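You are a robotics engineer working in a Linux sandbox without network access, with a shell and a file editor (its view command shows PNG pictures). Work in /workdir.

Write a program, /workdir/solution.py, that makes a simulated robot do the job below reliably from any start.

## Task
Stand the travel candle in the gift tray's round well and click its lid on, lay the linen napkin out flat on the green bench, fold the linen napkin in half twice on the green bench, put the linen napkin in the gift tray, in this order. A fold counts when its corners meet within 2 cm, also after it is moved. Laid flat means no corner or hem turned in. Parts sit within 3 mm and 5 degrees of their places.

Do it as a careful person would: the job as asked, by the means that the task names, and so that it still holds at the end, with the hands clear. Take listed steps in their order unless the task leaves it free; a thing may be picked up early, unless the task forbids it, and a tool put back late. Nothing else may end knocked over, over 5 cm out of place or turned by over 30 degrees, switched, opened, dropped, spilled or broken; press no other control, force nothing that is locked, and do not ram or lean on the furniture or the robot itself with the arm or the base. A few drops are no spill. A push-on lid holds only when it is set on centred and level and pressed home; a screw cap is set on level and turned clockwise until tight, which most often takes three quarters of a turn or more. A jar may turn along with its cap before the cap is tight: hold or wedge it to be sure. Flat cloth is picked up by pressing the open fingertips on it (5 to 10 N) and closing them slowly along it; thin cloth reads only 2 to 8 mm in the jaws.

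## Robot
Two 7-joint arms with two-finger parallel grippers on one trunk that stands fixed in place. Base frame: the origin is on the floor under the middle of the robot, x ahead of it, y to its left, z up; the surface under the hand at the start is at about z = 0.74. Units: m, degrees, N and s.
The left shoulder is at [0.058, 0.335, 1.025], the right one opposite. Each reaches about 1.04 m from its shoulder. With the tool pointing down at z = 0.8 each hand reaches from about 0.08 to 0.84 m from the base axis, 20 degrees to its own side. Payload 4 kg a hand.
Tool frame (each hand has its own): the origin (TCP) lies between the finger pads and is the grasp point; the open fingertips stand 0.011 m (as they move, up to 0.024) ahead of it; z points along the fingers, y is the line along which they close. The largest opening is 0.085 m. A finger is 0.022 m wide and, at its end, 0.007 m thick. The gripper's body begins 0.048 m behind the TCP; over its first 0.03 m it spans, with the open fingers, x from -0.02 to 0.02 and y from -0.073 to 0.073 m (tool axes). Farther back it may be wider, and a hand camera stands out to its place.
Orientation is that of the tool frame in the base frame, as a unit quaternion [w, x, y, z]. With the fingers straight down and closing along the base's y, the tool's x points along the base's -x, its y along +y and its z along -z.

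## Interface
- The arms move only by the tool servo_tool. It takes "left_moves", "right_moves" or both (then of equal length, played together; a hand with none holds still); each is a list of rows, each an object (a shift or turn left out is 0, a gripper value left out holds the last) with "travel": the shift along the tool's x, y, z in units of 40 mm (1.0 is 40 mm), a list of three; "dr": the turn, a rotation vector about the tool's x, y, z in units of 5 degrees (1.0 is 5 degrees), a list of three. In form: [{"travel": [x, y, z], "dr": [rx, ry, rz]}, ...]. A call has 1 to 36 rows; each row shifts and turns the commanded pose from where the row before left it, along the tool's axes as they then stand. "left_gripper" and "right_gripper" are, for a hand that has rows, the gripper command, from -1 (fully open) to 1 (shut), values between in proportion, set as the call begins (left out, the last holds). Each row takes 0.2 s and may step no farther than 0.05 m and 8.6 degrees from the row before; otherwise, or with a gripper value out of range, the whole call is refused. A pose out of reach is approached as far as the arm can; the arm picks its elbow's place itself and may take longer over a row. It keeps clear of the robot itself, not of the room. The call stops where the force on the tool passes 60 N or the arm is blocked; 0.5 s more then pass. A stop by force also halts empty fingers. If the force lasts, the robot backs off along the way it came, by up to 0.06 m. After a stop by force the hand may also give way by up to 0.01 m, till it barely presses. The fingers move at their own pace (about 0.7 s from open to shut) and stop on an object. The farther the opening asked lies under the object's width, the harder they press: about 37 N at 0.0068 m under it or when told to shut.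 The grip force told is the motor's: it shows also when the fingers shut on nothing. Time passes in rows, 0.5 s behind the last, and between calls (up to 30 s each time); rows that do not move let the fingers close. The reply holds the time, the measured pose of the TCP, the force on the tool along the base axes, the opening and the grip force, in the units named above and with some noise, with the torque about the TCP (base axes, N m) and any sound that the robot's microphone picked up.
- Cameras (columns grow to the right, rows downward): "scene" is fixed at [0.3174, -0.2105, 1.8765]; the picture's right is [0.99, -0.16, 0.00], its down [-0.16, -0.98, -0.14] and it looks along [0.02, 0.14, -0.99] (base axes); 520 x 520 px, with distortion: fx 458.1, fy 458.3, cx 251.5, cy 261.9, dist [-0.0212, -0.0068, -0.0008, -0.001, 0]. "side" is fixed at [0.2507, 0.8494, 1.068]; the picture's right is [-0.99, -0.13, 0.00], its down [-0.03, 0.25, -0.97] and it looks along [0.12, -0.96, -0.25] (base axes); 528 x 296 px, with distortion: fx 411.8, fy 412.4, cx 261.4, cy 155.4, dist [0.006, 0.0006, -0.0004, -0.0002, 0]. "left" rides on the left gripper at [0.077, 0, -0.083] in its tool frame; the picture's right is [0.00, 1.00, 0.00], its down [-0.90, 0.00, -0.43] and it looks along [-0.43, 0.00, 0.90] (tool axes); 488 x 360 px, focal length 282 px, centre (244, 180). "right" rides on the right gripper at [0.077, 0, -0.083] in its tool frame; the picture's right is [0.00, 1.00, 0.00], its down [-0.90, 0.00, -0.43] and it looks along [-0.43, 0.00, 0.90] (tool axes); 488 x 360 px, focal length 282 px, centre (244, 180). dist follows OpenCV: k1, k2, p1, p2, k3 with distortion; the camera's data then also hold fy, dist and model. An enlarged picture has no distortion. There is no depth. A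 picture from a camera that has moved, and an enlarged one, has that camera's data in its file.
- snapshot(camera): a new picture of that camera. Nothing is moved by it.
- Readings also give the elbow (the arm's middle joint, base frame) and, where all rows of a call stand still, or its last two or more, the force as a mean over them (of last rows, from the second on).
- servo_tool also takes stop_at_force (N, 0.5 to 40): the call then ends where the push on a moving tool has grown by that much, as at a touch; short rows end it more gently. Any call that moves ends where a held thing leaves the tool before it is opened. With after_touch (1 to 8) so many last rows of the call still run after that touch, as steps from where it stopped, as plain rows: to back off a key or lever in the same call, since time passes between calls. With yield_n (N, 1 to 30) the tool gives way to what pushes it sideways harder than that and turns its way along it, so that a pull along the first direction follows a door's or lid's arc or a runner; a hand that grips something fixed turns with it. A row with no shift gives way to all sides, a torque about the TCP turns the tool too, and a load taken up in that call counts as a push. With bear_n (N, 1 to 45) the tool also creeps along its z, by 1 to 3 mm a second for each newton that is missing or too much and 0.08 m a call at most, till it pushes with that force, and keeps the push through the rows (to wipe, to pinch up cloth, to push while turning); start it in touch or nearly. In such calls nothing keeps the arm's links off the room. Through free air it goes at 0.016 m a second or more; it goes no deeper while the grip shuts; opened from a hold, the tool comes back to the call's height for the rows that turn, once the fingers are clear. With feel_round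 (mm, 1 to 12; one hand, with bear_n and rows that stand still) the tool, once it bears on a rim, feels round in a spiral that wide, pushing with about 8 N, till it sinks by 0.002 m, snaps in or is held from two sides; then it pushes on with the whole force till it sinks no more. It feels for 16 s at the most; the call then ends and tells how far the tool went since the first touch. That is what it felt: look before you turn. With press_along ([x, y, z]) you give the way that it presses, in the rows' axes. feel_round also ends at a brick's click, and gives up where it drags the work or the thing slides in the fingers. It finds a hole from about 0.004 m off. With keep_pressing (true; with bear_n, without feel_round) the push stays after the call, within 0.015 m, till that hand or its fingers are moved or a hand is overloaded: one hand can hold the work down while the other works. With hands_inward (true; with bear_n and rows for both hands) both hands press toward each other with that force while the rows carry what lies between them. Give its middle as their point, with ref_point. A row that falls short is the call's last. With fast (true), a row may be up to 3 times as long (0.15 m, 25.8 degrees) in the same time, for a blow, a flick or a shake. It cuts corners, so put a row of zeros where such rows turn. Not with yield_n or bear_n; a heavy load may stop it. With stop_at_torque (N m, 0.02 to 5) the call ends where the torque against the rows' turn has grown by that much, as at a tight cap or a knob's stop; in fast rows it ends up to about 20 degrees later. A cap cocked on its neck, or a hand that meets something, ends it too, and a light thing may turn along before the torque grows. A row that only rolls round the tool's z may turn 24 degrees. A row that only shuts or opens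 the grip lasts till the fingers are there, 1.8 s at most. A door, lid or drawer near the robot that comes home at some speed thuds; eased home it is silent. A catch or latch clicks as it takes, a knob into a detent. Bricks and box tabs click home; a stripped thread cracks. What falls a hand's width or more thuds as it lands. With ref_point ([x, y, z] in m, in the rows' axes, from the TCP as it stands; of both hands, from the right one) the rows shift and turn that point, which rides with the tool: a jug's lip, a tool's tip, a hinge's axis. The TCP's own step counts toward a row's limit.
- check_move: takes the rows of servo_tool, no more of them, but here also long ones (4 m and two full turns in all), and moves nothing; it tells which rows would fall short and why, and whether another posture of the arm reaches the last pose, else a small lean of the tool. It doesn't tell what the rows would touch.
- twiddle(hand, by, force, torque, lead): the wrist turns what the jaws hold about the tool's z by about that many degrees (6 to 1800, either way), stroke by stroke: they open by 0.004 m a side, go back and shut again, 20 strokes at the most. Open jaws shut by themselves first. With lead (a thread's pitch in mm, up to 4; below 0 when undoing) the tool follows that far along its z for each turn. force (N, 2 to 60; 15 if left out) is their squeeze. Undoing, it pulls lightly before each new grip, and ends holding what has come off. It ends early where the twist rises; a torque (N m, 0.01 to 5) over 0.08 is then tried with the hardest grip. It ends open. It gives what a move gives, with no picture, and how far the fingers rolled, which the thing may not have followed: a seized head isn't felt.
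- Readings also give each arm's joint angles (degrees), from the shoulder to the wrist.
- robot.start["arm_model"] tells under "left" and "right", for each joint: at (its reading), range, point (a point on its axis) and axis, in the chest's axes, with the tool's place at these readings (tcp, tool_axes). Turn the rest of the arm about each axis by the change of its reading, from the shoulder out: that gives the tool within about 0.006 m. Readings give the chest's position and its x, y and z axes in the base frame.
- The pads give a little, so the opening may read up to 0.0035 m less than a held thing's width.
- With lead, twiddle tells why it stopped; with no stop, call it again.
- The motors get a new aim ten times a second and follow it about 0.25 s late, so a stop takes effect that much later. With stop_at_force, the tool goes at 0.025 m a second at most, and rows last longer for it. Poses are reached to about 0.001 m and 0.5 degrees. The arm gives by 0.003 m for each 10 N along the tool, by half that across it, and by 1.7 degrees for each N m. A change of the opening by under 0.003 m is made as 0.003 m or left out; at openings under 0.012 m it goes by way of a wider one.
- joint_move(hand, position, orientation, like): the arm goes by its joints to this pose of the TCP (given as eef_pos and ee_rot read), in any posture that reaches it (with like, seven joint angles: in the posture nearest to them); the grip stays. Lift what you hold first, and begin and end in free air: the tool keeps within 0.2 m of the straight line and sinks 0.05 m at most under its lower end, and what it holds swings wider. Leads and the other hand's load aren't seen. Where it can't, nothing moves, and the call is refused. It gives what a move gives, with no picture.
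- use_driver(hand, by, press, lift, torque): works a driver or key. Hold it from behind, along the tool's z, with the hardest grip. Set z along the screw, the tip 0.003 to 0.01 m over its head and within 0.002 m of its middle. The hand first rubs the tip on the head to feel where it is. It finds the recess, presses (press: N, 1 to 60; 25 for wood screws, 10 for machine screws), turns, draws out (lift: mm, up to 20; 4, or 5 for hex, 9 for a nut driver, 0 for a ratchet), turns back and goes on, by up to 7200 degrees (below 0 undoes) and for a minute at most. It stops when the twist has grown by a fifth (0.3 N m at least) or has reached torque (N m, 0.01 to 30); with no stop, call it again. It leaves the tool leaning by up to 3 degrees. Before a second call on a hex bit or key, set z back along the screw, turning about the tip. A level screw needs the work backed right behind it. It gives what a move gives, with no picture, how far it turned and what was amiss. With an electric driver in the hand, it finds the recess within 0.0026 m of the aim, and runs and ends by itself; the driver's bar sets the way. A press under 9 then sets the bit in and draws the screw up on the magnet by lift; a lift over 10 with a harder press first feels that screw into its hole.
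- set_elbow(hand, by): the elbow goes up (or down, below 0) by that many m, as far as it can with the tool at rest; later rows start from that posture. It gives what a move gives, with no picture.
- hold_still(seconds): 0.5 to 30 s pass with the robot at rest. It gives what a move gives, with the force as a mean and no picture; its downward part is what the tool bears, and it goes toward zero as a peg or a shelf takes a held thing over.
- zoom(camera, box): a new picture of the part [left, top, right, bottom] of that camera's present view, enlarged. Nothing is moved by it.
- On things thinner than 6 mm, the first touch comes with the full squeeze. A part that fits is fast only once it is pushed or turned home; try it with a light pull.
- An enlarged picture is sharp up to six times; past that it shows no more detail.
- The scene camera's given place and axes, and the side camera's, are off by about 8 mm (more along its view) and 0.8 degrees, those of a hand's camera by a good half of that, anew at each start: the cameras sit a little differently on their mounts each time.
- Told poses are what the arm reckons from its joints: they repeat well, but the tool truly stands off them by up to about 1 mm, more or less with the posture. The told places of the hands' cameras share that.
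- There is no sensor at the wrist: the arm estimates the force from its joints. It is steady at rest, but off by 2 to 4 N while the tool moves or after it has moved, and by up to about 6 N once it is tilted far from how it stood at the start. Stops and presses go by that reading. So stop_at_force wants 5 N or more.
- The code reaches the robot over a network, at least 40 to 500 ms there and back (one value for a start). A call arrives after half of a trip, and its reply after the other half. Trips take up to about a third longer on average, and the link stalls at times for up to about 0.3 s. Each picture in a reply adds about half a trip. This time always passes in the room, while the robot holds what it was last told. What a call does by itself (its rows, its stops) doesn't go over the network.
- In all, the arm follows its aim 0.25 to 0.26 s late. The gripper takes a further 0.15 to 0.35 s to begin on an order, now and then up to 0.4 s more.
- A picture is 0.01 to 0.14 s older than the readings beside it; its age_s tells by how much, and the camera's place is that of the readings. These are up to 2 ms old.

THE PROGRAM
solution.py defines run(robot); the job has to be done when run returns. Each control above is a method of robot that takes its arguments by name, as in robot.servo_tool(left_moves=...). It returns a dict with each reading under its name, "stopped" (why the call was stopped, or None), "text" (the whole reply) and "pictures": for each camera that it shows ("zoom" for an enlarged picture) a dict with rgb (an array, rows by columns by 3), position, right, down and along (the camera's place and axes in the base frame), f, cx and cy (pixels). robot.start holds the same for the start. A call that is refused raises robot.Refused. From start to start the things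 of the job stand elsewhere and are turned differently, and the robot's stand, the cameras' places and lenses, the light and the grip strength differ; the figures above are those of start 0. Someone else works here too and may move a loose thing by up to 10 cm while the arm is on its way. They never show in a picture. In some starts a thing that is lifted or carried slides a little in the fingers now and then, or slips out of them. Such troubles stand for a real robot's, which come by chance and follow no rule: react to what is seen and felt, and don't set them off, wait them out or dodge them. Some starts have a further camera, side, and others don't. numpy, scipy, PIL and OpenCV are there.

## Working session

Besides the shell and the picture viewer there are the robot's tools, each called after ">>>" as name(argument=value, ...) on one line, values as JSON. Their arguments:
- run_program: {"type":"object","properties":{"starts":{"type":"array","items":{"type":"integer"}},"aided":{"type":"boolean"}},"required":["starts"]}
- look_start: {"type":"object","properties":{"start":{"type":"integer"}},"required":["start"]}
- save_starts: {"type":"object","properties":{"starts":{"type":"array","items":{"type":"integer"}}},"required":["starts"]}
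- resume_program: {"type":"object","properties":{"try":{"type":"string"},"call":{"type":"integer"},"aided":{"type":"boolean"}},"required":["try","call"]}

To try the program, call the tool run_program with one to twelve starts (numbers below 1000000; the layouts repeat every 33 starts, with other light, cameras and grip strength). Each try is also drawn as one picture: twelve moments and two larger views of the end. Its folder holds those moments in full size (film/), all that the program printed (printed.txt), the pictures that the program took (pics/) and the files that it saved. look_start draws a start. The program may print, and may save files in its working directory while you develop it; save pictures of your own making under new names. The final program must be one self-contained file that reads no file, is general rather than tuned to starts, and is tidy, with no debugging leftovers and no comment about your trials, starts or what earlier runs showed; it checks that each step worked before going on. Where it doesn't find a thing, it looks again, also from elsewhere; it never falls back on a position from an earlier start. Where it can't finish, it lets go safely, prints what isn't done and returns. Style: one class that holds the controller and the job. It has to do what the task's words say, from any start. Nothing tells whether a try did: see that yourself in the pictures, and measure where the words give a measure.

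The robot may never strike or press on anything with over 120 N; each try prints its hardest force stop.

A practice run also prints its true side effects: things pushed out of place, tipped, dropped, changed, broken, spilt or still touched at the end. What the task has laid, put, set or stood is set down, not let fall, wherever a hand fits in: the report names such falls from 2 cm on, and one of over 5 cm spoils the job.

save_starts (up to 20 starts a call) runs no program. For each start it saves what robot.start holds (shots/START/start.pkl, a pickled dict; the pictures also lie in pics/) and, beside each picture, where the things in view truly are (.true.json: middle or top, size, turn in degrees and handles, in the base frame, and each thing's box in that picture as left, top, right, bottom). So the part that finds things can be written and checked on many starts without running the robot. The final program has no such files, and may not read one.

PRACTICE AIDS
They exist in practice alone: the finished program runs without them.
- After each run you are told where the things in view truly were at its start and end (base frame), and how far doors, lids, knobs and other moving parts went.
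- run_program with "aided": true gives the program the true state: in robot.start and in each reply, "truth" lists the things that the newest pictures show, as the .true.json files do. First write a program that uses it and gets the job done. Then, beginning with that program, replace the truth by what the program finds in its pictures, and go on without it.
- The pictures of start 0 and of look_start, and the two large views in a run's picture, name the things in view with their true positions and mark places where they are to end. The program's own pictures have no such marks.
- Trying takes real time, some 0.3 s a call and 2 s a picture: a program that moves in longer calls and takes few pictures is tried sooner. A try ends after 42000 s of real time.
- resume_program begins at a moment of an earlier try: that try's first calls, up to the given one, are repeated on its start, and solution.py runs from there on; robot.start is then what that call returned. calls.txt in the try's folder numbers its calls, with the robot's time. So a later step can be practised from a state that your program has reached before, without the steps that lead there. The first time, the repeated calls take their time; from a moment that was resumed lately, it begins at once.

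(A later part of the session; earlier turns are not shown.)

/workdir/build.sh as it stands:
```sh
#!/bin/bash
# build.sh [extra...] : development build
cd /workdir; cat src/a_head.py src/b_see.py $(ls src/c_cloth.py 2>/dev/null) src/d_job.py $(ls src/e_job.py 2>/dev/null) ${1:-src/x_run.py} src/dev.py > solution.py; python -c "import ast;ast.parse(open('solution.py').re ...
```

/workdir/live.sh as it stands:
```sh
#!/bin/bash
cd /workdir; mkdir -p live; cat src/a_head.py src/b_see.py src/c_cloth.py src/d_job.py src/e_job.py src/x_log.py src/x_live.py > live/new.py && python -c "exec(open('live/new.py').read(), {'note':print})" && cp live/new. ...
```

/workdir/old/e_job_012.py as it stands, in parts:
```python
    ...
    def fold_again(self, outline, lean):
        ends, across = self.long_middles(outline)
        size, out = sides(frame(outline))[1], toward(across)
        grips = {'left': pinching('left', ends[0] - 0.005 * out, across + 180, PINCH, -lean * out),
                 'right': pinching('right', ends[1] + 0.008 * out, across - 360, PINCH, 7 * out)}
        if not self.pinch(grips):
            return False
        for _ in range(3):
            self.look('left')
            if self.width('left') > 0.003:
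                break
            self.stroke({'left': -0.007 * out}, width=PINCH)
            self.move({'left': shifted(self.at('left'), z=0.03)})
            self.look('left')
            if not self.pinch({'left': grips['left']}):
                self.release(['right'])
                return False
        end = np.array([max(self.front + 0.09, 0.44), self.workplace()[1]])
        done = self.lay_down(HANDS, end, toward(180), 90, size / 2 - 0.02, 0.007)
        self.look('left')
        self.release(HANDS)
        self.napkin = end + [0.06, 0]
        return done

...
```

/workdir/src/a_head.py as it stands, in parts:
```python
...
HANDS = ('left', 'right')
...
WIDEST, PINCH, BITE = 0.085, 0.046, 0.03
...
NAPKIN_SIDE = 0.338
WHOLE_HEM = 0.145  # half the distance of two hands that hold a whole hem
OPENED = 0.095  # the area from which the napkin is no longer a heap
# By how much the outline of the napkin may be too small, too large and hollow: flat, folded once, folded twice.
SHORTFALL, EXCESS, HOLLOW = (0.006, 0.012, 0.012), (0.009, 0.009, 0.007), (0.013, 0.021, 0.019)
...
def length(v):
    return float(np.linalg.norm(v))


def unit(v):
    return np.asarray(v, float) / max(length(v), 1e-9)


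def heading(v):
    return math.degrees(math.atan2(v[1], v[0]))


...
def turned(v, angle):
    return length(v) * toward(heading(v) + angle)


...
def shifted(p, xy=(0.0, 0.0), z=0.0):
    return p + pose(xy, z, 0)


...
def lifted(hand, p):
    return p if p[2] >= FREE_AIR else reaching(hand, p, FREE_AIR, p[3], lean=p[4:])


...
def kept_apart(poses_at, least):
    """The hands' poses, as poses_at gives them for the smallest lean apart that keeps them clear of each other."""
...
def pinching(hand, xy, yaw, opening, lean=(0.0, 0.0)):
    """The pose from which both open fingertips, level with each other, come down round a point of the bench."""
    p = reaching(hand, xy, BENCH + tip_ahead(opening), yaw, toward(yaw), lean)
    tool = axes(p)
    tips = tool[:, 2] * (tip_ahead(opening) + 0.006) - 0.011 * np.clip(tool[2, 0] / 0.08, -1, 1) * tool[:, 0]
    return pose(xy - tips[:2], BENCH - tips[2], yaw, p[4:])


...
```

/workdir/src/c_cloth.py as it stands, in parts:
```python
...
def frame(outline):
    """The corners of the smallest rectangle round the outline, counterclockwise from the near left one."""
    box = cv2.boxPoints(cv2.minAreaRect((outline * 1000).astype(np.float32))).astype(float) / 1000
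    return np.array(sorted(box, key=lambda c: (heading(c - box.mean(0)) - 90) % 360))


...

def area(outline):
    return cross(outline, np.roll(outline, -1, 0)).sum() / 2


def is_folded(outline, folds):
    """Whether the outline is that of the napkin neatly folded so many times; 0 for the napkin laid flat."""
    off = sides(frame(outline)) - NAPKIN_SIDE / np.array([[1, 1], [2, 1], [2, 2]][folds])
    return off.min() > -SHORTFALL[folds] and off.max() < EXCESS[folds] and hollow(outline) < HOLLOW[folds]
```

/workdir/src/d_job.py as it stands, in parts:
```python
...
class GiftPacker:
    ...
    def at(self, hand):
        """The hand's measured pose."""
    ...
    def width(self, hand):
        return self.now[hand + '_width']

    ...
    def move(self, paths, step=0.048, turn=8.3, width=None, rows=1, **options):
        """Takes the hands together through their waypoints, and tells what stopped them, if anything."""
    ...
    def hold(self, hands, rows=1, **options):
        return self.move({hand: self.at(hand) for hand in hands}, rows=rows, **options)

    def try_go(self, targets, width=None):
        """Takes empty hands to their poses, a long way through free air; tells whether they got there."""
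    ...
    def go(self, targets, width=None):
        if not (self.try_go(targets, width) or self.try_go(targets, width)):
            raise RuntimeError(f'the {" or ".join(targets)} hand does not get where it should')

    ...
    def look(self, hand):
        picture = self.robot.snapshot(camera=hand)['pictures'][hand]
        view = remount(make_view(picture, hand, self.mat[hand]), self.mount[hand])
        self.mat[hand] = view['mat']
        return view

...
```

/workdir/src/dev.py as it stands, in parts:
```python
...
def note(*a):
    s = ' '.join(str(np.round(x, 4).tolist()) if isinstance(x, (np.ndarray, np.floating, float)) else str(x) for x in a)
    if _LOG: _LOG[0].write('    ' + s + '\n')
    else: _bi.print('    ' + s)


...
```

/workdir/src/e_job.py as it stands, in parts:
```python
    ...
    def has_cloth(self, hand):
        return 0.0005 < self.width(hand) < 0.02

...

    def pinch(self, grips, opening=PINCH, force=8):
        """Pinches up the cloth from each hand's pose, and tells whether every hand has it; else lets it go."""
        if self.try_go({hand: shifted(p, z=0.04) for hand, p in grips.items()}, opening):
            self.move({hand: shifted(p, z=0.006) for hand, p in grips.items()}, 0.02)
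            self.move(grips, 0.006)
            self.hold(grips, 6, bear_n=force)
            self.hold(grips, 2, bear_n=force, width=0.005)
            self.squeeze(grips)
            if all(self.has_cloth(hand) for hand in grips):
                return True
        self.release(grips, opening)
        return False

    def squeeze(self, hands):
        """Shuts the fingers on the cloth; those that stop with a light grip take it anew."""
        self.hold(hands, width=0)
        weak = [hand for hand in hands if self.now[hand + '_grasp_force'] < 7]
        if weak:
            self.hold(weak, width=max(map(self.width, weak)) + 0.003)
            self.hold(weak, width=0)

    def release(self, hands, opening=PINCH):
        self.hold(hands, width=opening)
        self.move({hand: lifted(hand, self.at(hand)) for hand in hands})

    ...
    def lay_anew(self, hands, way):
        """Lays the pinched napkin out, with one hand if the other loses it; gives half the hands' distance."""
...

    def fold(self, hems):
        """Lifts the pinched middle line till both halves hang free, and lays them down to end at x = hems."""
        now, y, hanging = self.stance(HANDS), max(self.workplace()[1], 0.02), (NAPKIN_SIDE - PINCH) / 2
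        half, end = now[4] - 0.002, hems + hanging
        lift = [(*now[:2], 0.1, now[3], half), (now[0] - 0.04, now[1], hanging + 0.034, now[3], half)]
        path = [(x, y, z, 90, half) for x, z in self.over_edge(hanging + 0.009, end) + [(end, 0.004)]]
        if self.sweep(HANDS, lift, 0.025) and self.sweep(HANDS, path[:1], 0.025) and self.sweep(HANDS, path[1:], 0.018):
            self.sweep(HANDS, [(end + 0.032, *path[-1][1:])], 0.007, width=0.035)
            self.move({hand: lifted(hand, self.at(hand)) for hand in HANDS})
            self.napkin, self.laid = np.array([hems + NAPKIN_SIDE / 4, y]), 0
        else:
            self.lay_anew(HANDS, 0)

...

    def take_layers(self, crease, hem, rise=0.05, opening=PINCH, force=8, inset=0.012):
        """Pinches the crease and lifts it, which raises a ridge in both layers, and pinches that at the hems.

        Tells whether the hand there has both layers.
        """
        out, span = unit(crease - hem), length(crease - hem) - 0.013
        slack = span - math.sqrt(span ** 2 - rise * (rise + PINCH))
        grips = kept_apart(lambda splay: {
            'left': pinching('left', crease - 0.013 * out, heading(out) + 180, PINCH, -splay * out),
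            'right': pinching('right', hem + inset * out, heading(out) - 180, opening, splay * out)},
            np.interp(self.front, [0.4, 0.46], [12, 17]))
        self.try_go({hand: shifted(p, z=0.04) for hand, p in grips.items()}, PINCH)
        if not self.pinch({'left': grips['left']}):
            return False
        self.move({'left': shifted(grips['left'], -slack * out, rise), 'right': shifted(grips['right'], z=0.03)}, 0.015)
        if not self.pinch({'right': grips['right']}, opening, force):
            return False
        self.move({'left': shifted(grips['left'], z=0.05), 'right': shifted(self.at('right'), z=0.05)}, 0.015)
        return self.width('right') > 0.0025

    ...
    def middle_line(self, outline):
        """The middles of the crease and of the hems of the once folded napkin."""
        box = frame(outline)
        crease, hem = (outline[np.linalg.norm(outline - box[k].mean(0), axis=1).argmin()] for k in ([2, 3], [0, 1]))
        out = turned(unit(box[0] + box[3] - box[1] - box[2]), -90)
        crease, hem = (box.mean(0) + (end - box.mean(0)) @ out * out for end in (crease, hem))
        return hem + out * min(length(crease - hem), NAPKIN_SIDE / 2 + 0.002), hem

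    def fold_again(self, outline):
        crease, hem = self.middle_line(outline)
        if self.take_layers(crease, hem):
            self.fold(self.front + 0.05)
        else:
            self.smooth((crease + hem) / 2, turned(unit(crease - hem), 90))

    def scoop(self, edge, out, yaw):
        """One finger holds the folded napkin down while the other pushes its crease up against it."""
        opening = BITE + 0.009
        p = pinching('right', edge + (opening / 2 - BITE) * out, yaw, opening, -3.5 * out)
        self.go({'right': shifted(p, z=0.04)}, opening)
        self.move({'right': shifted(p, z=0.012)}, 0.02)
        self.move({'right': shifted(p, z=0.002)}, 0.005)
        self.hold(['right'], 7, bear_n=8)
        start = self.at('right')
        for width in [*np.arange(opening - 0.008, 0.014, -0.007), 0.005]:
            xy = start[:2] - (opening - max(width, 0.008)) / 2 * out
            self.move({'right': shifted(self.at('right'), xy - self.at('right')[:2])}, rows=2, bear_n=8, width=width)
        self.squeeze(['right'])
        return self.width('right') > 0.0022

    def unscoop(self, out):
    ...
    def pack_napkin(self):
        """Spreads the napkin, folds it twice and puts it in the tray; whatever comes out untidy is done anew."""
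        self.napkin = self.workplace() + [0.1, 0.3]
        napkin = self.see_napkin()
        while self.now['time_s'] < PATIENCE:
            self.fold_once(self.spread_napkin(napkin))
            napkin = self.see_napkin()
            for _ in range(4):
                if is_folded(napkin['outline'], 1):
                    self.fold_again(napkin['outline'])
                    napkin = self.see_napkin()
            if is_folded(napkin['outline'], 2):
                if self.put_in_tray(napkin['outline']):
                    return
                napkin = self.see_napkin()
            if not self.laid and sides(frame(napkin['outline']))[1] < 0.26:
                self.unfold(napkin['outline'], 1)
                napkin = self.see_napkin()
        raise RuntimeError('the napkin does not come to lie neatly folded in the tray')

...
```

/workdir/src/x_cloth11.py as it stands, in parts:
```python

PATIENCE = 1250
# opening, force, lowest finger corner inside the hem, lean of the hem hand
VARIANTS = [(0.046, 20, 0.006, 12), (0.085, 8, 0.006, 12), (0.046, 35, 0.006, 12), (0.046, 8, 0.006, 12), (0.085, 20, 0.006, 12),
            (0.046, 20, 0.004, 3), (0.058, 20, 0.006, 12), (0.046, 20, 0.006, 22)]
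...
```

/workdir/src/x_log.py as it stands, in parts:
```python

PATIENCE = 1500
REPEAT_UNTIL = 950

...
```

```bash
cd /workdir; cp src/e_job.py old/e_job_022.py; python - <<'E'
import re
s=open('src/e_job.py').read()
a=s.index('    def pinch(self, grips'); b=s.index('    def squeeze(')
s=s[:a]+'''    def gather(self, grips):
        """Comes down to each hand's pose and closes the fingers along the cloth; tells whether every hand has it."""
        self.move({hand: shifted(p, z=0.006) for hand, p in grips.items()}, 0.02)
        self.move(grips, 0.006)
        self.hold(grips, 6, bear_n=8)
        self.hold(grips, 2, bear_n=8, width=0.005)
        self.squeeze(grips)
        return all(self.has_cloth(hand) for hand in grips)

    def pinch(self, grips, opening=PINCH):
        """Pinches up the cloth from each hand's pose, and tells whether every hand has it; else lets it go."""
        if self.try_go({hand: shifted(p, z=0.04) for hand, p in grips.items()}, opening) and self.gather(grips):
            return True
        self.release(grips, opening)
        return False

'''+s[b:]
a=s.index('    def take_layers('); b=s.index('    def scoop(')
s=s[:a]+'''    def fold_again(self, outline):
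        """Pinches the crease and lifts it, which raises a ridge in both layers; takes that at the hems, and folds."""
        crease, hem = middle_line(outline)
        out, span = unit(crease - hem), length(crease - hem) - 0.013
        slack = span - math.sqrt(span ** 2 - RIDGE * (RIDGE + PINCH))
        left, right = kept_apart(lambda splay: {
            'left': pinching('left', crease - 0.013 * out, heading(out) + 180, PINCH, -splay * out),
            'right': pinching('right', hem + 0.012 * out, heading(out) - 180, PINCH, splay * out)},
            np.interp(self.front, [0.4, 0.46], [12, 17])).values()
        if not (self.try_go({'left': shifted(left, z=0.04), 'right': shifted(right, -0.008 * out, 0.03)}, PINCH)
                and self.gather({'left': left})):
            self.release(HANDS)
            return
        self.move({'left': shifted(left, -slack * out, RIDGE)}, 0.015)
        self.gather({'right': right})
        self.move({'left': shifted(left, z=0.05), 'right': shifted(self.at('right'), z=0.05)}, 0.015)
        if TWO_LAYERS < self.width('right') < BUNCHED:
            self.fold(self.front + 0.05)
        else:
            self.lay_anew(HANDS, 0)

'''+s[b:]
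s=s.replace("return self.width('right') > 0.0022","return self.width('right') > TWO_LAYERS")
s=s.replace("            for _ in range(4):\n                if is_folded(napkin['outline'], 1):","            for _ in range(3):\n                if is_folded(napkin['outline'], 1):")
open('src/e_job.py','w').write(s)
s=open('src/c_cloth.py').read()
s=s.replace('''def area(outline):''','''def middle_line(outline):
    """The middles of the crease and of the hems of the once folded napkin."""
    box = frame(outline)
    crease, hem = (outline[np.linalg.norm(outline - box[k].mean(0), axis=1).argmin()] for k in ([2, 3], [0, 1]))
    out = turned(unit(box[0] + box[3] - box[1] - box[2]), -90)
    crease, hem = (box.mean(0) + (end - box.mean(0)) @ out * out for end in (crease, hem))
    return hem + out * min(length(crease - hem), NAPKIN_SIDE / 2 + 0.002), hem


def area(outline):''')
open('src/c_cloth.py','w').write(s)
s=open('src/a_head.py').read()
s=s.replace('''OPENED = 0.095''','''RIDGE = 0.065  # how high the crease is lifted so that both layers rise
TWO_LAYERS, BUNCHED = 0.0022, 0.006  # the openings over which the jaws hold two layers, and more than a ridge
OPENED = 0.095''')
open('src/a_head.py','w').write(s)
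s=open('src/x_log.py').read()
s=s.replace('''    def pinch(self, grips, opening=PINCH, force=8):
        got = super().pinch(grips, opening, force)''','''    def fold(self, hems):
        note('W lifted', *('%.1f' % (self.width(h) * 1e3) for h in HANDS))
        if hems == self.front + 0.05:
            self.look('right')
        super().fold(hems)

    def pinch(self, grips, opening=PINCH):
        got = super().pinch(grips, opening)''')
s=s.replace("PATIENCE = 1500\nREPEAT_UNTIL = 950","PATIENCE = 1250\nREPEAT_UNTIL = 900\nEXCESS, HOLLOW = (0.009, 0.009, 0.018), (0.013, 0.021, 0.028)")
open('src/x_log.py','w').write(s)
E
./build.sh src/x_log.py; for f in "0.458 -0.335" "0.208 -0.485"; do python h2.py $f 1 1 2>&1 | awk '/FOLD2/{c++} c==1' | head -24 | cut -c1-220; done; python h2.py 0.308 -0.186 0 1 | tail -30
```

```text
    FOLD2
{'left': 2, 'right': 2, 'leftG': -0.08, 'rightG': -0.08} [  0.645   0.023   0.808 182.99   -7.823  -0.409] [   0.501    0.016    0.799 -177.01    16.81     0.878] gap 0.028
{'left': 2} [  0.645   0.023   0.774 182.99   -7.823  -0.409] gap 0.021
{'left': 1} [  0.645   0.023   0.768 182.99   -7.823  -0.409] gap 0.020
{'left': 6, 'bear_n': 8} [  0.645   0.023   0.768 182.99   -7.823  -0.409] gap 0.020
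{'left': 2, 'bear_n': 8, 'leftG': 0.88} [  0.645   0.023   0.768 182.99   -7.823  -0.409] gap 0.020
{'left': 1, 'leftG': 1.0} [  0.645   0.023   0.768 182.99   -7.823  -0.409] gap 0.020
    W 4.0/20
{'left': 5} [  0.62    0.022   0.833 182.99   -7.823  -0.409] gap 0.024
{'right': 2} [   0.509    0.016    0.775 -177.01    16.81     0.878] gap 0.020
{'right': 1} [   0.509    0.016    0.769 -177.01    16.81     0.878] gap 0.020
{'right': 6, 'bear_n': 8} [   0.509    0.016    0.769 -177.01    16.81     0.878] gap 0.020
{'right': 2, 'bear_n': 8, 'rightG': 0.88} [   0.509    0.016    0.769 -177.01    16.81     0.878] gap 0.020
{'right': 1, 'rightG': 1.0} [   0.509    0.016    0.769 -177.01    16.81     0.878] gap 0.020
    W 4.0/20
{'left': 4, 'right': 4} [  0.645   0.023   0.818 182.99   -7.823  -0.409] [   0.509    0.016    0.819 -177.01    16.81     0.878] gap 0.018
    W lifted 4.0 4.0
{'left': 6, 'right': 6} [  0.604   0.024   0.946 182.99  -10.25   -1.624] [   0.473    0.017    0.946 -177.01    11.984    0.626] gap 0.009
{'left': 13, 'right': 13} [  0.384   0.085   0.951 269.999   0.    -10.   ] [  0.384  -0.045   0.951 -90.001  -0.     10.   ] gap 0.022
{'left': 20, 'right': 20} [  0.654   0.085   0.77  269.999  -0.    -10.   ] [  0.654  -0.045   0.77  -90.001   0.     10.   ] gap 0.022
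{'left': 5, 'right': 5, 'leftG': 0.18, 'rightG': 0.18} [  0.686   0.085   0.77  269.999  -0.    -10.   ] [  0.686  -0.045   0.77  -90.001   0.     10.   ] gap 0.022
{'left': 3, 'right': 3} [  0.686   0.085   0.89  269.999  -0.    -10.   ] [  0.686  -0.045   0.89  -90.001   0.     10.   ] gap 0.022
    SEE
    STATE [170, 170] h2 a0.028 None None []
    FOLD2
{'left': 2, 'right': 2, 'leftG': -0.08, 'rightG': -0.08} [  0.397   0.024   0.809 182.99  -11.984  -0.626] [   0.254    0.016    0.799 -177.01    11.984    0.626] gap 0.042
{'left': 2} [  0.397   0.024   0.775 182.99  -11.984  -0.626] gap 0.046
{'left': 1} [  0.397   0.024   0.769 182.99  -11.984  -0.626] gap 0.047
{'left': 6, 'bear_n': 8} [  0.397   0.024   0.769 182.99  -11.984  -0.626] gap 0.047
{'left': 2, 'bear_n': 8, 'leftG': 0.88} [  0.397   0.024   0.769 182.99  -11.984  -0.626] gap 0.047
{'left': 1, 'leftG': 1.0} [  0.397   0.024   0.769 182.99  -11.984  -0.626] gap 0.047
    W 4.0/20
{'left': 5} [  0.372   0.022   0.834 182.99  -11.984  -0.626] gap 0.023
{'right': 2} [   0.262    0.016    0.775 -177.01    11.984    0.626] gap 0.014
{'right': 1} [   0.262    0.016    0.769 -177.01    11.984    0.626] gap 0.015
{'right': 6, 'bear_n': 8} [   0.262    0.016    0.769 -177.01    11.984    0.626] gap 0.015
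{'right': 2, 'bear_n': 8, 'rightG': 0.88} [   0.262    0.016    0.769 -177.01    11.984    0.626] gap 0.015
{'right': 1, 'rightG': 1.0} [   0.262    0.016    0.769 -177.01    11.984    0.626] gap 0.015
    W 4.0/20
{'left': 4, 'right': 4} [  0.397   0.024   0.819 182.99  -11.984  -0.626] [   0.262    0.016    0.819 -177.01    11.984    0.626] gap 0.034
    W lifted 4.0 4.0
{'left': 6, 'right': 6} [  0.356   0.023   0.946 182.99  -13.785  -0.522] [   0.226    0.017    0.946 -177.01     6.188    0.522] gap 0.021
{'left': 15, 'right': 15} [  0.162   0.085   0.948 270.    -29.474 -10.   ] [  0.162  -0.045   0.948 -90.    -29.474  10.   ] gap 0.017
{'left': 19, 'right': 19} [  0.404   0.085   0.77  270.      0.    -10.   ] [  0.404  -0.045   0.77  -90.      0.     10.   ] gap 0.022
{'left': 5, 'right': 5, 'leftG': 0.18, 'rightG': 0.18} [  0.436   0.085   0.77  270.     -0.    -10.   ] [  0.436  -0.045   0.77  -90.      0.     10.   ] gap 0.022
{'left': 3, 'right': 3} [  0.436   0.085   0.89  270.     -0.    -10.   ] [  0.436  -0.045   0.89  -90.      0.     10.   ] gap 0.022
    SEE
    STATE [170, 170] h2 a0.028 None None []
    W 4.0/20
    W lifted 4.0 4.0
    SEE
    STATE [170, 170] h2 a0.028 None None []
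    W 4.0/20
    W scoop True
    TRAY [168, 168] h1 a0.028 None None [] True 0.0 146.0
    FIX unfold
    W 4.0/20
    half 0
    SEE
    STATE [334, 334] h1 a0.112 None None []
    FLAT 
    W 4.0/20 4.0/20
    W lifted 4.0 4.0
    SEE
    STATE [172, 338] h2 a0.057 None None []
    FOLD2
    W 4.0/20
    W 4.0/20
    W lifted 4.0 4.0
    SEE
    STATE [170, 170] h2 a0.028 None None []
    W 4.0/20
    W scoop True
    TRAY [168, 168] h1 a0.028 None None [] True 0.0 204.0
    FIX unfold
    W 4.0/20
    half 0
end
```

```bash
cd /workdir; ./build.sh src/x_log.py; grep -n "PATIENCE\|REPEAT" solution.py
```

```text
30:PATIENCE = 3300  # s after which no new attempt is begun
1146:        while self.now['time_s'] < PATIENCE:
1300:        while outline is not None and self.now['time_s'] < PATIENCE:
1308:        while self.now['time_s'] < PATIENCE:
1347:PATIENCE = 1250
1348:REPEAT_UNTIL = 900
1433:        return good and self.now['time_s'] > REPEAT_UNTIL
```

>>> run_program(starts=[893,903,899,911,894,917,896,912,898,908,892,919], aided=true)

```text
start 893: the program ran to its end; ended at 960 s after 427 calls; force stops 0; side effects: none; picture: runs/023_start893/film.png
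truly, at the start (base frame, m): travel candle middle [0.353, 0.21, 0.76], turned 171.0 degrees; travel candle lid middle [0.355, 0.299, 0.746], turned 153.0 degrees; linen napkin middle [0.499, 0.08, 0.761], its own corners [[0.392, 0.116, 0.741], [0.439, 0.006, 0.741], [0.476, -0.009, 0.757], [0.62, 0.159, 0.741]], 26% lying open; green bench top [0.544, -0.15, 0.74], turned -90.0 degrees; gift tray top [0.432, -0.485, 0.745], turned -90.0 degrees
truly, at the end (base frame, m): travel candle middle [0.288, -0.485, 0.768], turned 82.0 degrees; travel candle lid middle [0.288, -0.485, 0.784], turned 154.0 degrees; linen napkin middle [0.424, -0.479, 0.749], its own corners [[0.338, -0.402, 0.746], [0.342, -0.427, 0.76], [0.333, -0.412, 0.746], [0.335, -0.417, 0.747]], 26% lying open; green bench top [0.544, -0.15, 0.74], turned -90.0 degrees; gift tray top [0.432, -0.485, 0.745], turned -90.0 degrees; gift tray middle [0.399, -0.485, 0.752], turned -90.0 degrees
The candle stands closed in the well, and the napkin lies folded in the tray.

start 903: the program ran to its end; ended at 1389 s after 547 calls; force stops 0; side effects: none; picture: runs/023_start903/film.png
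truly, at the start (base frame, m): travel candle middle [0.268, 0.21, 0.76], turned 13.0 degrees; travel candle lid middle [0.429, 0.365, 0.746], turned 50.0 degrees; linen napkin middle [0.504, 0.224, 0.762], its own corners [[0.413, 0.261, 0.746], [0.47, 0.149, 0.741], [0.48, 0.164, 0.761], [0.592, 0.338, 0.741]], 21% lying open; green bench top [0.544, -0.05, 0.74], turned -90.0 degrees; gift tray top [0.432, -0.385, 0.745], turned -90.0 degrees; gift tray middle [0.399, -0.385, 0.752], turned -90.0 degrees
truly, at the end (base frame, m): travel candle middle [0.288, -0.384, 0.768], turned -30.0 degrees; travel candle lid middle [0.288, -0.384, 0.784], turned 52.0 degrees; linen napkin middle [0.43, -0.367, 0.75], its own corners [[0.346, -0.295, 0.746], [0.346, -0.304, 0.747], [0.357, -0.281, 0.754], [0.365, -0.28, 0.757]], 25% lying open; green bench top [0.544, -0.05, 0.74], turned -90.0 degrees; gift tray top [0.432, -0.385, 0.745], turned -90.0 degrees; gift tray middle [0.399, -0.385, 0.752], turned -90.0 degrees
The candle stands closed in the well, and the napkin lies folded in the tray.

start 899: the program ran to its end; ended at 1300 s after 487 calls; force stops 0; side effects: none; picture: runs/023_start899/film.png
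truly, at the start (base frame, m): travel candle middle [0.393, 0.324, 0.76], turned -44.0 degrees; travel candle lid middle [0.315, 0.14, 0.746], turned 135.0 degrees; linen napkin middle [0.575, 0.312, 0.767], its own corners [[0.475, 0.338, 0.753], [0.548, 0.24, 0.741], [0.557, 0.236, 0.77], [0.631, 0.428, 0.742]], 19% lying open; green bench top [0.594, 0.0, 0.74], turned -90.0 degrees; gift tray top [0.482, -0.335, 0.745], turned -90.0 degrees; gift tray middle [0.449, -0.335, 0.752], turned -90.0 degrees
truly, at the end (base frame, m): travel candle middle [0.336, -0.334, 0.768], turned -36.0 degrees; travel candle lid middle [0.336, -0.334, 0.784], turned 84.0 degrees; linen napkin middle [0.587, 0.015, 0.742], its own corners [[0.431, 0.186, 0.741], [0.726, 0.145, 0.76], [0.75, -0.148, 0.741], [0.417, -0.14, 0.741]], 95% lying open; green bench top [0.594, 0.0, 0.74], turned -90.0 degrees; gift tray top [0.48, -0.333, 0.745], turned -90.0 degrees; gift tray middle [0.447, -0.333, 0.752], turned -90.0 degrees
Stopped: the napkin does not come to lie flat. Not done: lay the napkin flat, fold it twice and put it in the tray.

start 911: the program ran to its end; ended at 1298 s after 566 calls; force stops 0; side effects: none; picture: runs/023_start911/film.png
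truly, at the start (base frame, m): travel candle middle [0.395, 0.057, 0.76], turned 95.0 degrees; travel candle lid middle [0.474, 0.259, 0.746], turned 0.0 degrees; linen napkin middle [0.552, 0.188, 0.76], its own corners [[0.438, 0.191, 0.741], [0.528, 0.127, 0.741], [0.561, 0.106, 0.769], [0.612, 0.335, 0.741]], 28% lying open; green bench top [0.594, -0.15, 0.74], turned -90.0 degrees; gift tray top [0.482, -0.485, 0.745], turned -90.0 degrees; gift tray middle [0.449, -0.485, 0.752], turned -90.0 degrees
truly, at the end (base frame, m): travel candle middle [0.339, -0.484, 0.768], turned 44.0 degrees; travel candle lid middle [0.339, -0.484, 0.784], turned -76.0 degrees; linen napkin middle [0.58, 0.006, 0.741], its own corners [[0.411, 0.173, 0.745], [0.417, -0.16, 0.741], [0.746, -0.16, 0.745], [0.742, 0.174, 0.741]], 99% lying open; green bench top [0.594, -0.15, 0.74], turned -90.0 degrees; gift tray top [0.482, -0.485, 0.745], turned -90.0 degrees
Stopped: the napkin does not come to lie flat. Not done: lay the napkin flat, fold it twice and put it in the tray.

start 894: the program ran to its end; ended at 1272 s after 477 calls; force stops 0; side effects: none; picture: runs/023_start894/film.png
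truly, at the start (base frame, m): travel candle middle [0.489, 0.129, 0.76], turned 151.0 degrees; travel candle lid middle [0.388, 0.188, 0.746], turned -138.0 degrees; linen napkin middle [0.648, 0.233, 0.764], its own corners [[0.561, 0.265, 0.746], [0.607, 0.163, 0.741], [0.609, 0.166, 0.773], [0.731, 0.337, 0.741]], 21% lying open; green bench top [0.644, -0.05, 0.74], turned -90.0 degrees; gift tray top [0.532, -0.385, 0.745], turned -90.0 degrees; gift tray middle [0.499, -0.385, 0.752], turned -90.0 degrees
truly, at the end (base frame, m): travel candle middle [0.387, -0.387, 0.768], turned 101.0 degrees; travel candle lid middle [0.387, -0.387, 0.784], turned 172.0 degrees; linen napkin middle [0.658, 0.042, 0.746], its own corners [[0.576, 0.205, 0.744], [0.647, 0.1, 0.741], [0.704, -0.144, 0.743], [0.498, -0.026, 0.756]], 63% lying open; green bench top [0.644, -0.05, 0.74], turned -90.0 degrees; gift tray top [0.531, -0.386, 0.745], turned -90.0 degrees; gift tray middle [0.498, -0.386, 0.752], turned -90.0 degrees
Stopped: the napkin does not come to lie flat. Not done: lay the napkin flat, fold it twice and put it in the tray.

start 917: the program ran to its end; ended at 1296 s after 529 calls; force stops 0; side effects: none; picture: runs/023_start917/film.png
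truly, at the start (base frame, m): travel candle middle [0.435, 0.435, 0.76], turned 94.0 degrees; travel candle lid middle [0.494, 0.289, 0.746], turned 117.0 degrees; linen napkin middle [0.56, 0.493, 0.761], its own corners [[0.478, 0.55, 0.746], [0.485, 0.442, 0.741], [0.562, 0.402, 0.818], [0.675, 0.57, 0.741]], 23% lying open; green bench top [0.644, 0.15, 0.74], turned -90.0 degrees; gift tray top [0.532, -0.185, 0.745], turned -90.0 degrees; gift tray middle [0.499, -0.185, 0.752], turned -90.0 degrees
truly, at the end (base frame, m): travel candle middle [0.388, -0.184, 0.768], turned 96.0 degrees; travel candle lid middle [0.388, -0.184, 0.784], turned 121.0 degrees; linen napkin middle [0.637, 0.151, 0.744], its own corners [[0.731, 0.287, 0.789], [0.507, 0.311, 0.762], [0.487, -0.016, 0.741], [0.707, 0.011, 0.756]], 76% lying open; green bench top [0.644, 0.15, 0.74], turned -90.0 degrees; gift tray top [0.532, -0.185, 0.745], turned -90.0 degrees; gift tray middle [0.499, -0.185, 0.752], turned -90.0 degrees
Stopped: the napkin does not come to lie flat. Not done: lay the napkin flat, fold it twice and put it in the tray.

start 896: the program ran to its end; ended at 1277 s after 470 calls; force stops 0; side effects: none; picture: runs/023_start896/film.png
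truly, at the start (base frame, m): travel candle middle [0.568, 0.113, 0.76], turned 24.0 degrees; travel candle lid middle [0.422, 0.201, 0.746], turned -15.0 degrees; linen napkin middle [0.697, 0.3, 0.762], its own corners [[0.602, 0.315, 0.753], [0.67, 0.239, 0.741], [0.683, 0.21, 0.792], [0.754, 0.43, 0.746]], 23% lying open; green bench top [0.694, 0.0, 0.74], turned -90.0 degrees; gift tray top [0.582, -0.335, 0.745], turned -90.0 degrees; gift tray middle [0.549, -0.335, 0.752], turned -90.0 degrees
truly, at the end (base frame, m): travel candle middle [0.438, -0.334, 0.768], turned 25.0 degrees; travel candle lid middle [0.438, -0.334, 0.784], turned -64.0 degrees; linen napkin middle [0.602, 0.002, 0.742], its own corners [[0.445, -0.17, 0.741], [0.729, -0.131, 0.742], [0.756, 0.173, 0.742], [0.434, 0.164, 0.745]], 97% lying open; green bench top [0.694, 0.0, 0.74], turned -90.0 degrees; gift tray top [0.582, -0.334, 0.745], turned -90.0 degrees; gift tray middle [0.549, -0.334, 0.752], turned -90.0 degrees
Stopped: the napkin does not come to lie flat. Not done: lay the napkin flat, fold it twice and put it in the tray.

start 912: the program ran to its end; ended at 1264 s after 487 calls; force stops 0; side effects: none; picture: runs/023_start912/film.png
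truly, at the start (base frame, m): travel candle middle [0.484, 0.259, 0.76], turned 43.0 degrees; travel candle lid middle [0.41, 0.0, 0.746], turned -78.0 degrees; linen napkin middle [0.599, 0.244, 0.763], its own corners [[0.503, 0.274, 0.74], [0.581, 0.182, 0.741], [0.602, 0.137, 0.742], [0.688, 0.362, 0.741]], 28% lying open; green bench top [0.694, -0.1, 0.74], turned -90.0 degrees; gift tray top [0.582, -0.435, 0.745], turned -90.0 degrees; gift tray middle [0.549, -0.435, 0.752], turned -90.0 degrees
truly, at the end (base frame, m): travel candle middle [0.439, -0.435, 0.768], turned 54.0 degrees; travel candle lid middle [0.439, -0.435, 0.784], turned -127.0 degrees; linen napkin middle [0.489, 0.017, 0.747], its own corners [[0.381, -0.163, 0.741], [0.5, 0.005, 0.743], [0.426, 0.174, 0.745], [0.396, 0.15, 0.743]], 48% lying open; green bench top [0.694, -0.1, 0.74], turned -90.0 degrees; gift tray top [0.582, -0.435, 0.745], turned -90.0 degrees; gift tray middle [0.549, -0.435, 0.752], turned -90.0 degrees
Stopped: the napkin does not come to lie flat. Not done: lay the napkin flat, fold it twice and put it in the tray.

start 898: the program ran to its end; ended at 1271 s after 548 calls; force stops 0; side effects: none; picture: runs/023_start898/film.png
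truly, at the start (base frame, m): travel candle middle [0.534, 0.303, 0.76], turned -44.0 degrees; travel candle lid middle [0.562, 0.196, 0.746], turned 165.0 degrees; linen napkin middle [0.726, 0.33, 0.759], its own corners [[0.629, 0.375, 0.741], [0.655, 0.278, 0.741], [0.677, 0.245, 0.743], [0.867, 0.348, 0.741]], 25% lying open; green bench top [0.744, 0.05, 0.74], turned -90.0 degrees; gift tray top [0.632, -0.285, 0.745], turned -90.0 degrees; gift tray middle [0.599, -0.285, 0.752], turned -90.0 degrees
truly, at the end (base frame, m): travel candle middle [0.489, -0.285, 0.768], turned -44.0 degrees; travel candle lid middle [0.489, -0.285, 0.784], turned 166.0 degrees; linen napkin middle [0.664, 0.05, 0.742], its own corners [[0.827, -0.107, 0.741], [0.826, 0.209, 0.741], [0.5, 0.218, 0.744], [0.505, -0.114, 0.741]], 94% lying open; green bench top [0.744, 0.05, 0.74], turned -90.0 degrees; gift tray top [0.632, -0.285, 0.745], turned -90.0 degrees; gift tray middle [0.599, -0.285, 0.752], turned -90.0 degrees
Stopped: the napkin does not come to lie flat. Not done: lay the napkin flat, fold it twice and put it in the tray.

start 908: the program ran to its end; ended at 1282 s after 594 calls; force stops 0; side effects: none; picture: runs/023_start908/film.png
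truly, at the start (base frame, m): travel candle middle [0.614, 0.073, 0.76], turned 70.0 degrees; travel candle lid middle [0.536, 0.257, 0.746], turned 24.0 degrees; linen napkin middle [0.681, 0.234, 0.761], its own corners [[0.563, 0.251, 0.748], [0.65, 0.167, 0.741], [0.732, 0.123, 0.742], [0.717, 0.365, 0.741]], 30% lying open; green bench top [0.744, -0.05, 0.74], turned -90.0 degrees; gift tray top [0.632, -0.385, 0.745], turned -90.0 degrees; gift tray middle [0.599, -0.385, 0.752], turned -90.0 degrees
truly, at the end (base frame, m): travel candle middle [0.489, -0.385, 0.768], turned 71.0 degrees; travel candle lid middle [0.489, -0.385, 0.784], turned 26.0 degrees; linen napkin middle [0.722, 0.019, 0.748], its own corners [[0.563, 0.129, 0.747], [0.708, 0.117, 0.768], [0.775, -0.05, 0.748], [0.659, -0.121, 0.741]], 56% lying open; green bench top [0.744, -0.05, 0.74], turned -90.0 degrees; gift tray top [0.632, -0.385, 0.745], turned -90.0 degrees; gift tray middle [0.599, -0.385, 0.752], turned -90.0 degrees
Stopped: the napkin does not come to lie flat. Not done: lay the napkin flat, fold it twice and put it in the tray.

start 892: the program ran to its end; ended at 1277 s after 532 calls; force stops 0; side effects: none; picture: runs/023_start892/film.png
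truly, at the start (base frame, m): travel candle middle [0.522, 0.379, 0.76], turned 34.0 degrees; travel candle lid middle [0.527, 0.219, 0.746], turned 74.0 degrees; linen napkin middle [0.778, 0.262, 0.762], its own corners [[0.669, 0.28, 0.746], [0.752, 0.202, 0.741], [0.735, 0.194, 0.748], [0.864, 0.357, 0.741]], 24% lying open; green bench top [0.794, 0.0, 0.74], turned -90.0 degrees; gift tray top [0.682, -0.335, 0.745], turned -90.0 degrees; gift tray middle [0.649, -0.335, 0.752], turned -90.0 degrees
truly, at the end (base frame, m): travel candle middle [0.538, -0.336, 0.768], turned 0.0 degrees; travel candle lid middle [0.538, -0.336, 0.784], turned 80.0 degrees; linen napkin middle [0.808, -0.009, 0.748], its own corners [[0.64, 0.078, 0.743], [0.763, -0.16, 0.741], [0.793, -0.12, 0.745], [0.859, 0.176, 0.741]], 52% lying open; green bench top [0.794, 0.0, 0.74], turned -90.0 degrees; gift tray top [0.682, -0.335, 0.745], turned -90.0 degrees; gift tray middle [0.649, -0.335, 0.752], turned -90.0 degrees
Stopped: the napkin does not come to lie flat. Not done: lay the napkin flat, fold it twice and put it in the tray.

start 919: the program ran to its end; ended at 1271 s after 552 calls; force stops 0; side effects: none; picture: runs/023_start919/film.png
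truly, at the start (base frame, m): travel candle middle [0.645, 0.188, 0.76], turned -52.0 degrees; travel candle lid middle [0.541, 0.301, 0.746], turned 0.0 degrees; linen napkin middle [0.802, 0.305, 0.761], its own corners [[0.704, 0.338, 0.744], [0.718, 0.244, 0.741], [0.767, 0.236, 0.775], [0.918, 0.376, 0.741]], 23% lying open; green bench top [0.794, 0.0, 0.74], turned -90.0 degrees; gift tray top [0.682, -0.335, 0.745], turned -90.0 degrees; gift tray middle [0.649, -0.335, 0.752], turned -90.0 degrees
truly, at the end (base frame, m): travel candle middle [0.539, -0.335, 0.768], turned -52.0 degrees; travel candle lid middle [0.539, -0.335, 0.784], turned 1.0 degrees; linen napkin middle [0.596, -0.012, 0.746], its own corners [[0.492, -0.17, 0.743], [0.526, -0.146, 0.77], [0.768, 0.065, 0.741], [0.478, 0.165, 0.743]], 62% lying open; green bench top [0.794, 0.0, 0.74], turned -90.0 degrees; gift tray top [0.682, -0.335, 0.745], turned -90.0 degrees; gift tray middle [0.649, -0.335, 0.752], turned -90.0 degrees
Stopped: the napkin does not come to lie flat. Not done: lay the napkin flat, fold it twice and put it in the tray.
```

```bash
cd /workdir; cat > sum.sh <<'E'
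#!/bin/bash
for f in runs/$1_*; do echo "== $f $(grep -o 'VARIANT [0-9.]*' $f/log.txt)"; awk '/^#/{n=$1} / t=[0-9]/{match($0,/ t=[0-9]+/); t=substr($0,RSTART+3,RLENGTH-3)} /^    (STATE|TRAY)/{s=$0; sub(/^ +/,"",s); sub(/STATE /,"",s); sub(/ a0\.[0-9]+/,"",s); last=s; if(show||/TRAY/){printf "%s{%s} ",n,s}; show=0} /^    FLAT/{printf "\n  FLAT@%s ",t; show=1} /^    W lifted/{printf "W%s/%s ",$3,$4} /^    FOLD2/{printf "F2 "; show=1} /^    FIX/{printf "unfold "} /^    (Trace|Runt)/{print} END{print "end",t}' $f/log.txt | sed 's/, /,/g'; done
E
chmod +x sum.sh; ./sum.sh 023
```

```text
== runs/023_start892 VARIANT 0.456

  FLAT@766 W2.0/2.0 #355{[173,342] h7 0.51 top8 [8,3]} F2 W3.2/3.2 #381{[169,185] h20 0.26 top38 [32,26,6,25,29,23]} #407{TRAY [177,189] h23 0.26 top36 [15,23,5,11,13,22] False 0.009 923.6} unfold end 1277
== runs/023_start893 VARIANT 0.208

  FLAT@805 W1.9/1.9 #373{[173,338] h7 0.51 top12 [14,4]} F2 W3.6/3.2 #399{[170,174] h16 0.25 top21 [26,18,25,18,15,8]} #425{TRAY [168,178] h17 0.26 top27 [29,11,15,22,18,5] True 0.0 959.6} end 959
== runs/023_start894 VARIANT 0.308

  FLAT@410 W2.4/2.0 #181{[174,338] h9 0.5 top10 [4,3]} F2 W2.0/2.7 #211{[185,188] h29 0.28 top27 [23,30,23,25,39,28]} unfold 
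  FLAT@836 W2.0/2.0 #330{[173,342] h8 0.51 top7 [4,7]} F2 W2.7/3.1 #360{[171,185] h20 0.26 top19 [29,31,37,5,12,13]} #386{TRAY [186,197] h43 0.27 top29 [25,73,30,54,11,48] False 0.0076 1031.9} unfold end 1271
== runs/023_start896 VARIANT 0.358

  FLAT@916 W1.9/1.9 #351{[172,338] h9 0.5 top11 [1,11]} F2 W2.4/3.2 #376{[188,190] h36 0.28 top22 [10,59,34,50,28,36]} unfold end 1276
== runs/023_start898 VARIANT 0.41

  FLAT@409 W2.0/2.0 #223{[173,342] h9 0.51 top11 [9,9]} F2 W3.2/2.9 #249{[175,178] h12 0.27 top29 [33,3,12,35,41,10]} #275{TRAY [169,171] h12 0.26 top26 [1,4,11,4,11,8] True 0.0 567.5} unfold end 1270
== runs/023_start899 VARIANT 0.258

  FLAT@640 W1.9/1.9 #276{[173,338] h12 0.5 top26 [16,9]} F2 W1.9/2.4 #302{[181,182] h30 0.27 top37 [29,36,22,12,28,31]} unfold end 1299
== runs/023_start903 VARIANT 0.208

  FLAT@762 W1.9/1.9 #319{[173,339] h7 0.51 top9 [8,4]} F2 W1.6/2.4 #345{[171,174] h29 0.25 top30 [32,19,15,36,37,8]} unfold 
  FLAT@1212 W1.9/1.9 #492{[173,340] h10 0.51 top9 [10,4]} F2 W2.4/2.9 #518{[169,179] h16 0.26 top23 [13,22,28,9,16,8]} #544{TRAY [169,181] h15 0.25 top35 [9,20,27,26,32,9] True 0.0047 1387.0} end 1387
== runs/023_start908 VARIANT 0.408

  FLAT@390 W2.0/2.0 #217{[173,343] h10 0.52 top8 [7,5]} F2 W3.1/3.1 #245{[173,185] h14 0.28 top20 [5,20,25,18,23,6]} unfold 
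  FLAT@1085 W2.0/2.0 #522{[172,341] h9 0.51 top6 [4,5]} F2 W2.7/2.7 #548{[172,191] h19 0.28 top32 [15,24,27,37,38,4]} unfold end 1281
== runs/023_start911 VARIANT 0.258

  FLAT@836 W2.1/2.1 #377{[171,342] h9 0.52 top9 [9,11]} F2 #404{[195,254] h80 0.31 top31 [36,125,90,75]} end 1297
== runs/023_start912 VARIANT 0.358

  FLAT@548 W2.0/2.0 #247{[174,340] h7 0.52 top10 [2,2]} F2 W3.2/3.2 #276{[179,182] h16 0.27 top28 [25,20,7,6,26,20]} #302{TRAY [194,206] h44 0.28 top27 [70,68,51,7,22,18] False 0.004 745.9} unfold 
  FLAT@1144 W2.4/2.4 #459{[175,340] h27 0.48 top31 [5,11]} end 1264
== runs/023_start917 VARIANT 0.308

  FLAT@576 W2.0/2.0 #269{[172,340] h8 0.51 top9 [6,6]} F2 W2.3/3.2 #297{[181,184] h28 0.27 top20 [13,44,22,32,10,25]} #323{TRAY [178,184] h25 0.27 top33 [10,37,15,28,12,31] True 0.004 758.5} unfold 
  FLAT@1012 W2.0/2.0 #437{[172,338] h8 0.51 top10 [1,5]} F2 #466{[186,188] h29 0.26 top33 [27,130,124,125,118,8]} end 1295
== runs/023_start919 VARIANT 0.458

  FLAT@771 W1.9/1.9 #356{[174,336] h6 0.5 top15 [4,5]} F2 W1.9/3.2 #386{[173,176] h20 0.26 top36 [29,51,39,41,22,19]} #412{TRAY [179,191] h32 0.26 top33 [21,43,32,29,16,13] False 0.0053 939.3} unfold 
  FLAT@1105 W1.9/9.2 #502{[182,345] h15 0.52 top19 [37,11]} end 1270
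```

```bash
cd /workdir; cat > an27.py <<'E'
import re,glob,ast,sys,numpy as np
for f in sorted(glob.glob(f'runs/{sys.argv[1]}*/log.txt')):
    c=None;st=None;P={}
    for l in open(f):
        m=re.search(r'nap (\[\[.*\]\]) open ([\d.]+)',l)
        if m: c=np.array(ast.literal_eval(m[1]))
        if l.startswith('#'):
            n=int(l.split()[0][1:])
            for h,p in re.findall(r'\| ([lr]) (\[.*?\])',l): P[h]=np.array(ast.literal_eval(p))
        if l.startswith('    FLAT'):
            near, far = np.argsort(c[:, 0])[:2], np.argsort(c[:, 0])[2:]
            near, far = near[np.argsort(-c[near, 1])], far[np.argsort(-c[far, 1])]
            order=[near[0], far[0], far[1], near[1]]
        if l.startswith('    FOLD2'): st=1; c0=c[order]; lifted=None
        if st==1 and l.startswith('    W lifted'): st=2; W=l.split()[2:]
        elif st==2 and m: lifted=c[order]-P['r']; st=3
        if st and l.startswith('    STATE'):
            d=c[order]; mid=d.mean(0)
            print(f[14:17],n,l.split(' a0')[0][10:].ljust(15),'lifted y',*(['%4.0f'%abs(v) for v in lifted[:,1]*1e3]+['x']+['%4.0f'%v for v in lifted[:,0]*1e3] if lifted is not None else []),
              '| laid x',*('%4.0f'%v for v in (d[:,0]-mid[0])*1e3),'y',*('%4.0f'%v for v in (d[:,1]-mid[1])*1e3),'z',*('%2.0f'%v for v in d[:,2]*1e3-741))
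            st=None
E
echo "order: left-outer(top after lay?), left-inner, right-inner, right-outer"; python an27.py 023; echo; python an27.py 021
```

```text
order: left-outer(top after lay?), left-inner, right-inner, right-outer
892 381 [169, 185] h20  lifted y  118  116  129  117 x  -15  -13   18   13 | laid x   -6   -6   -7   17 y  -12  -10   13    8 z  8  2  0  0
893 399 [170, 174] h16  lifted y  109  127  121  122 x  -13  -13  -10  -15 | laid x    6  -16    8    0 y    5    4   -3   -5 z 14  0  1  0
894 211 [185, 188] h29  lifted y  118  139  132  117 x  -18  -12   -8  -16 | laid x   13  -14  -11   11 y  -15   -9   16    8 z  0  4  0  0
894 360 [171, 185] h20  lifted y  118  120  130  115 x  -14  -14   -1   -3 | laid x    4    3  -20   14 y   -5   -5   13   -3 z 11  6  0  3
896 376 [188, 190] h36  lifted y  116  144  113  112 x    2   10  -17  -18 | laid x    5  -28    7   16 y   12   21  -14  -18 z 11  1  0  0
898 249 [175, 178] h12  lifted y  137  132  124  106 x  -12   -5  -12  -20 | laid x   -8  -11   -6   26 y    0    9   -2   -8 z  1  0  0  0
899 302 [181, 182] h30  lifted y  119  132  134  112 x    8   -3    5   -0 | laid x    6  -12  -10   16 y  -13    2   14   -3 z 17  0  0  0
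903 345 [171, 174] h29  lifted y  133  133  133  130 x   -1    1   -5   -8 | laid x   -2  -12  -11   24 y    3   -1    3   -4 z 17  7  0  0
903 518 [169, 179] h16  lifted y  120  123  133  136 x  -17  -15   -4   -3 | laid x    1   -6   -9   13 y   -3    3   10   -8 z  2  0  1  0
908 245 [173, 185] h14  lifted y  124  130  133  120 x  -16   -9   -1  -11 | laid x    9  -10   -7    9 y   -7    8    4   -5 z  4  0  0  0
908 548 [172, 191] h19  lifted y  118  132  131  115 x  -12   -4   -6  -12 | laid x    8  -15  -14   22 y   -7    7    3   -3 z  4  0  1  0
911 404 [195, 254] h80  lifted y | laid x    7  -47  -27   68 y  -38   74   46  -82 z  0  7  2  3
912 276 [179, 182] h16  lifted y  117  132  130  116 x  -19   -7   -8  -15 | laid x    9  -13   -7   12 y   -7    5    5   -1 z  0  0  0  0
917 297 [181, 184] h28  lifted y  121  137  118  120 x   -5    1  -14  -16 | laid x    2  -23    6   15 y    6   11   -3  -12 z  0  0  2  0
917 466 [186, 188] h29  lifted y | laid x    8  -20  -22   35 y  -60   62   54  -56 z  0  2  2  0
919 386 [173, 176] h20  lifted y  118  133  115  115 x   -3    5  -17  -22 | laid x   -8  -26   14   21 y    7    2    9  -19 z  1  0  1  0

32/ 226 [181, 212] h44  lifted y | laid x   18  -23  -20   27 y  -66   50   80  -66 z  0 10  0  0
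32/ 364 [225, 234] h86  lifted y | laid x   35  -27  -50   43 y  -90   95   93  -97 z  3  1 -2  0
32/ 666 [195, 210] h46  lifted y | laid x   20  -16  -23   18 y  -44   16   58  -30 z  0  0  0  1
67/ 400 [171, 339] h8   lifted y | laid x   -6   -1    4    1 y  165  170 -166 -169 z  0  0  0  6
67/ 409 [172, 339] h8   lifted y | laid x   -6   -1    4    1 y  165  170 -166 -169 z  0  0  0  6
67/ 490 [171, 342] h8   lifted y | laid x   -1    2    1   -2 y  171  167 -170 -167 z  6  0  5  6
67/ 499 [171, 342] h6   lifted y | laid x   -1    2    1   -2 y  171  167 -170 -167 z  6  0  5  6
68/ 248 [210, 234] h66  lifted y | laid x   25  -25  -27   28 y  -69   66   63  -61 z  1  0  0  0
68/ 426 [208, 246] h85  lifted y | laid x    8  -64   47   10 y  -86  115   71 -101 z  0 -1 -1  2
68/ 531 [174, 180] h20  lifted y | laid x    3   -8   -3    7 y   -5    6    3   -4 z  5  2  2  0
70/ 241 [172, 196] h31  lifted y | laid x  -13  -12    9   17 y   10   17  -19   -8 z  0  0  2  1
70/ 652 [218, 232] h68  lifted y | laid x   48   -7  -51   12 y  -44   56   79  -92 z  0  0  3  2
73/ 511 [164, 173] h8   lifted y | laid x  -14  -13  -11   36 y  -10   -7   -4   21 z  7  0  0  4
78/ 239 [218, 230] h64  lifted y | laid x    1  -72   69    2 y  -54   60   40  -46 z  0  1  0  0
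78/ 355 [172, 174] h9   lifted y | laid x    2   -5   -3    6 y    3    0    2   -5 z  2  0  0  0
83/ 202 [226, 227] h69  lifted y | laid x   32  -29  -39   38 y  -94   88   75  -68 z  6  0  0  7
84/ 259 [200, 219] h53  lifted y | laid x   24  -25  -23   24 y  -46   45   49  -47 z  1  0  0  0
89/ 235 [171, 171] h8   lifted y | laid x   -4   -9   -2   15 y   -2    3    2   -2 z  2  0  0  0
89/ 409 [175, 175] h20  lifted y | laid x    0   -6   -4   10 y   -4  -10   13    2 z  6  0  0  0
89/ 523 [174, 177] h11  lifted y | laid x    4   -6   -6    7 y   -6    2    2    2 z  8  7  2  0
90/ 210 [171, 171] h8   lifted y | laid x    6   -2   -5    1 y   -3    1    3   -0 z  2  0  0  0
90/ 387 [219, 261] h96  lifted y | laid x   31  -32  -27   27 y -104   54  140  -90 z  3  0  0  0
90/ 544 [202, 215] h55  lifted y | laid x   36  -28  -29   20 y  -55   42   46  -34 z  0  8  0  0
90/ 689 [203, 228] h60  lifted y | laid x   31  -27  -32   26 y  -53   60   50  -57 z 18  3  2  6
94/ 296 [174, 341] h9   lifted y | laid x   -4   -1    3    4 y  168  166 -167 -166 z  2  1  0  3
94/ 305 [173, 341] h10  lifted y | laid x   -4   -1    3    4 y  168  166 -167 -166 z  2  1  0  3
96/ 222 [227, 259] h103 lifted y | laid x   35  -37  -39   42 y -100  139   61 -100 z  0  0  0  0
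96/ 378 [211, 213] h50  lifted y | laid x   23  -23  -21   22 y  -56   18   63  -24 z  0  0  5  0
96/ 642 [208, 222] h60  lifted y | laid x   29  -33  -29   32 y  -56   53   62  -59 z  4  0  1  0
```

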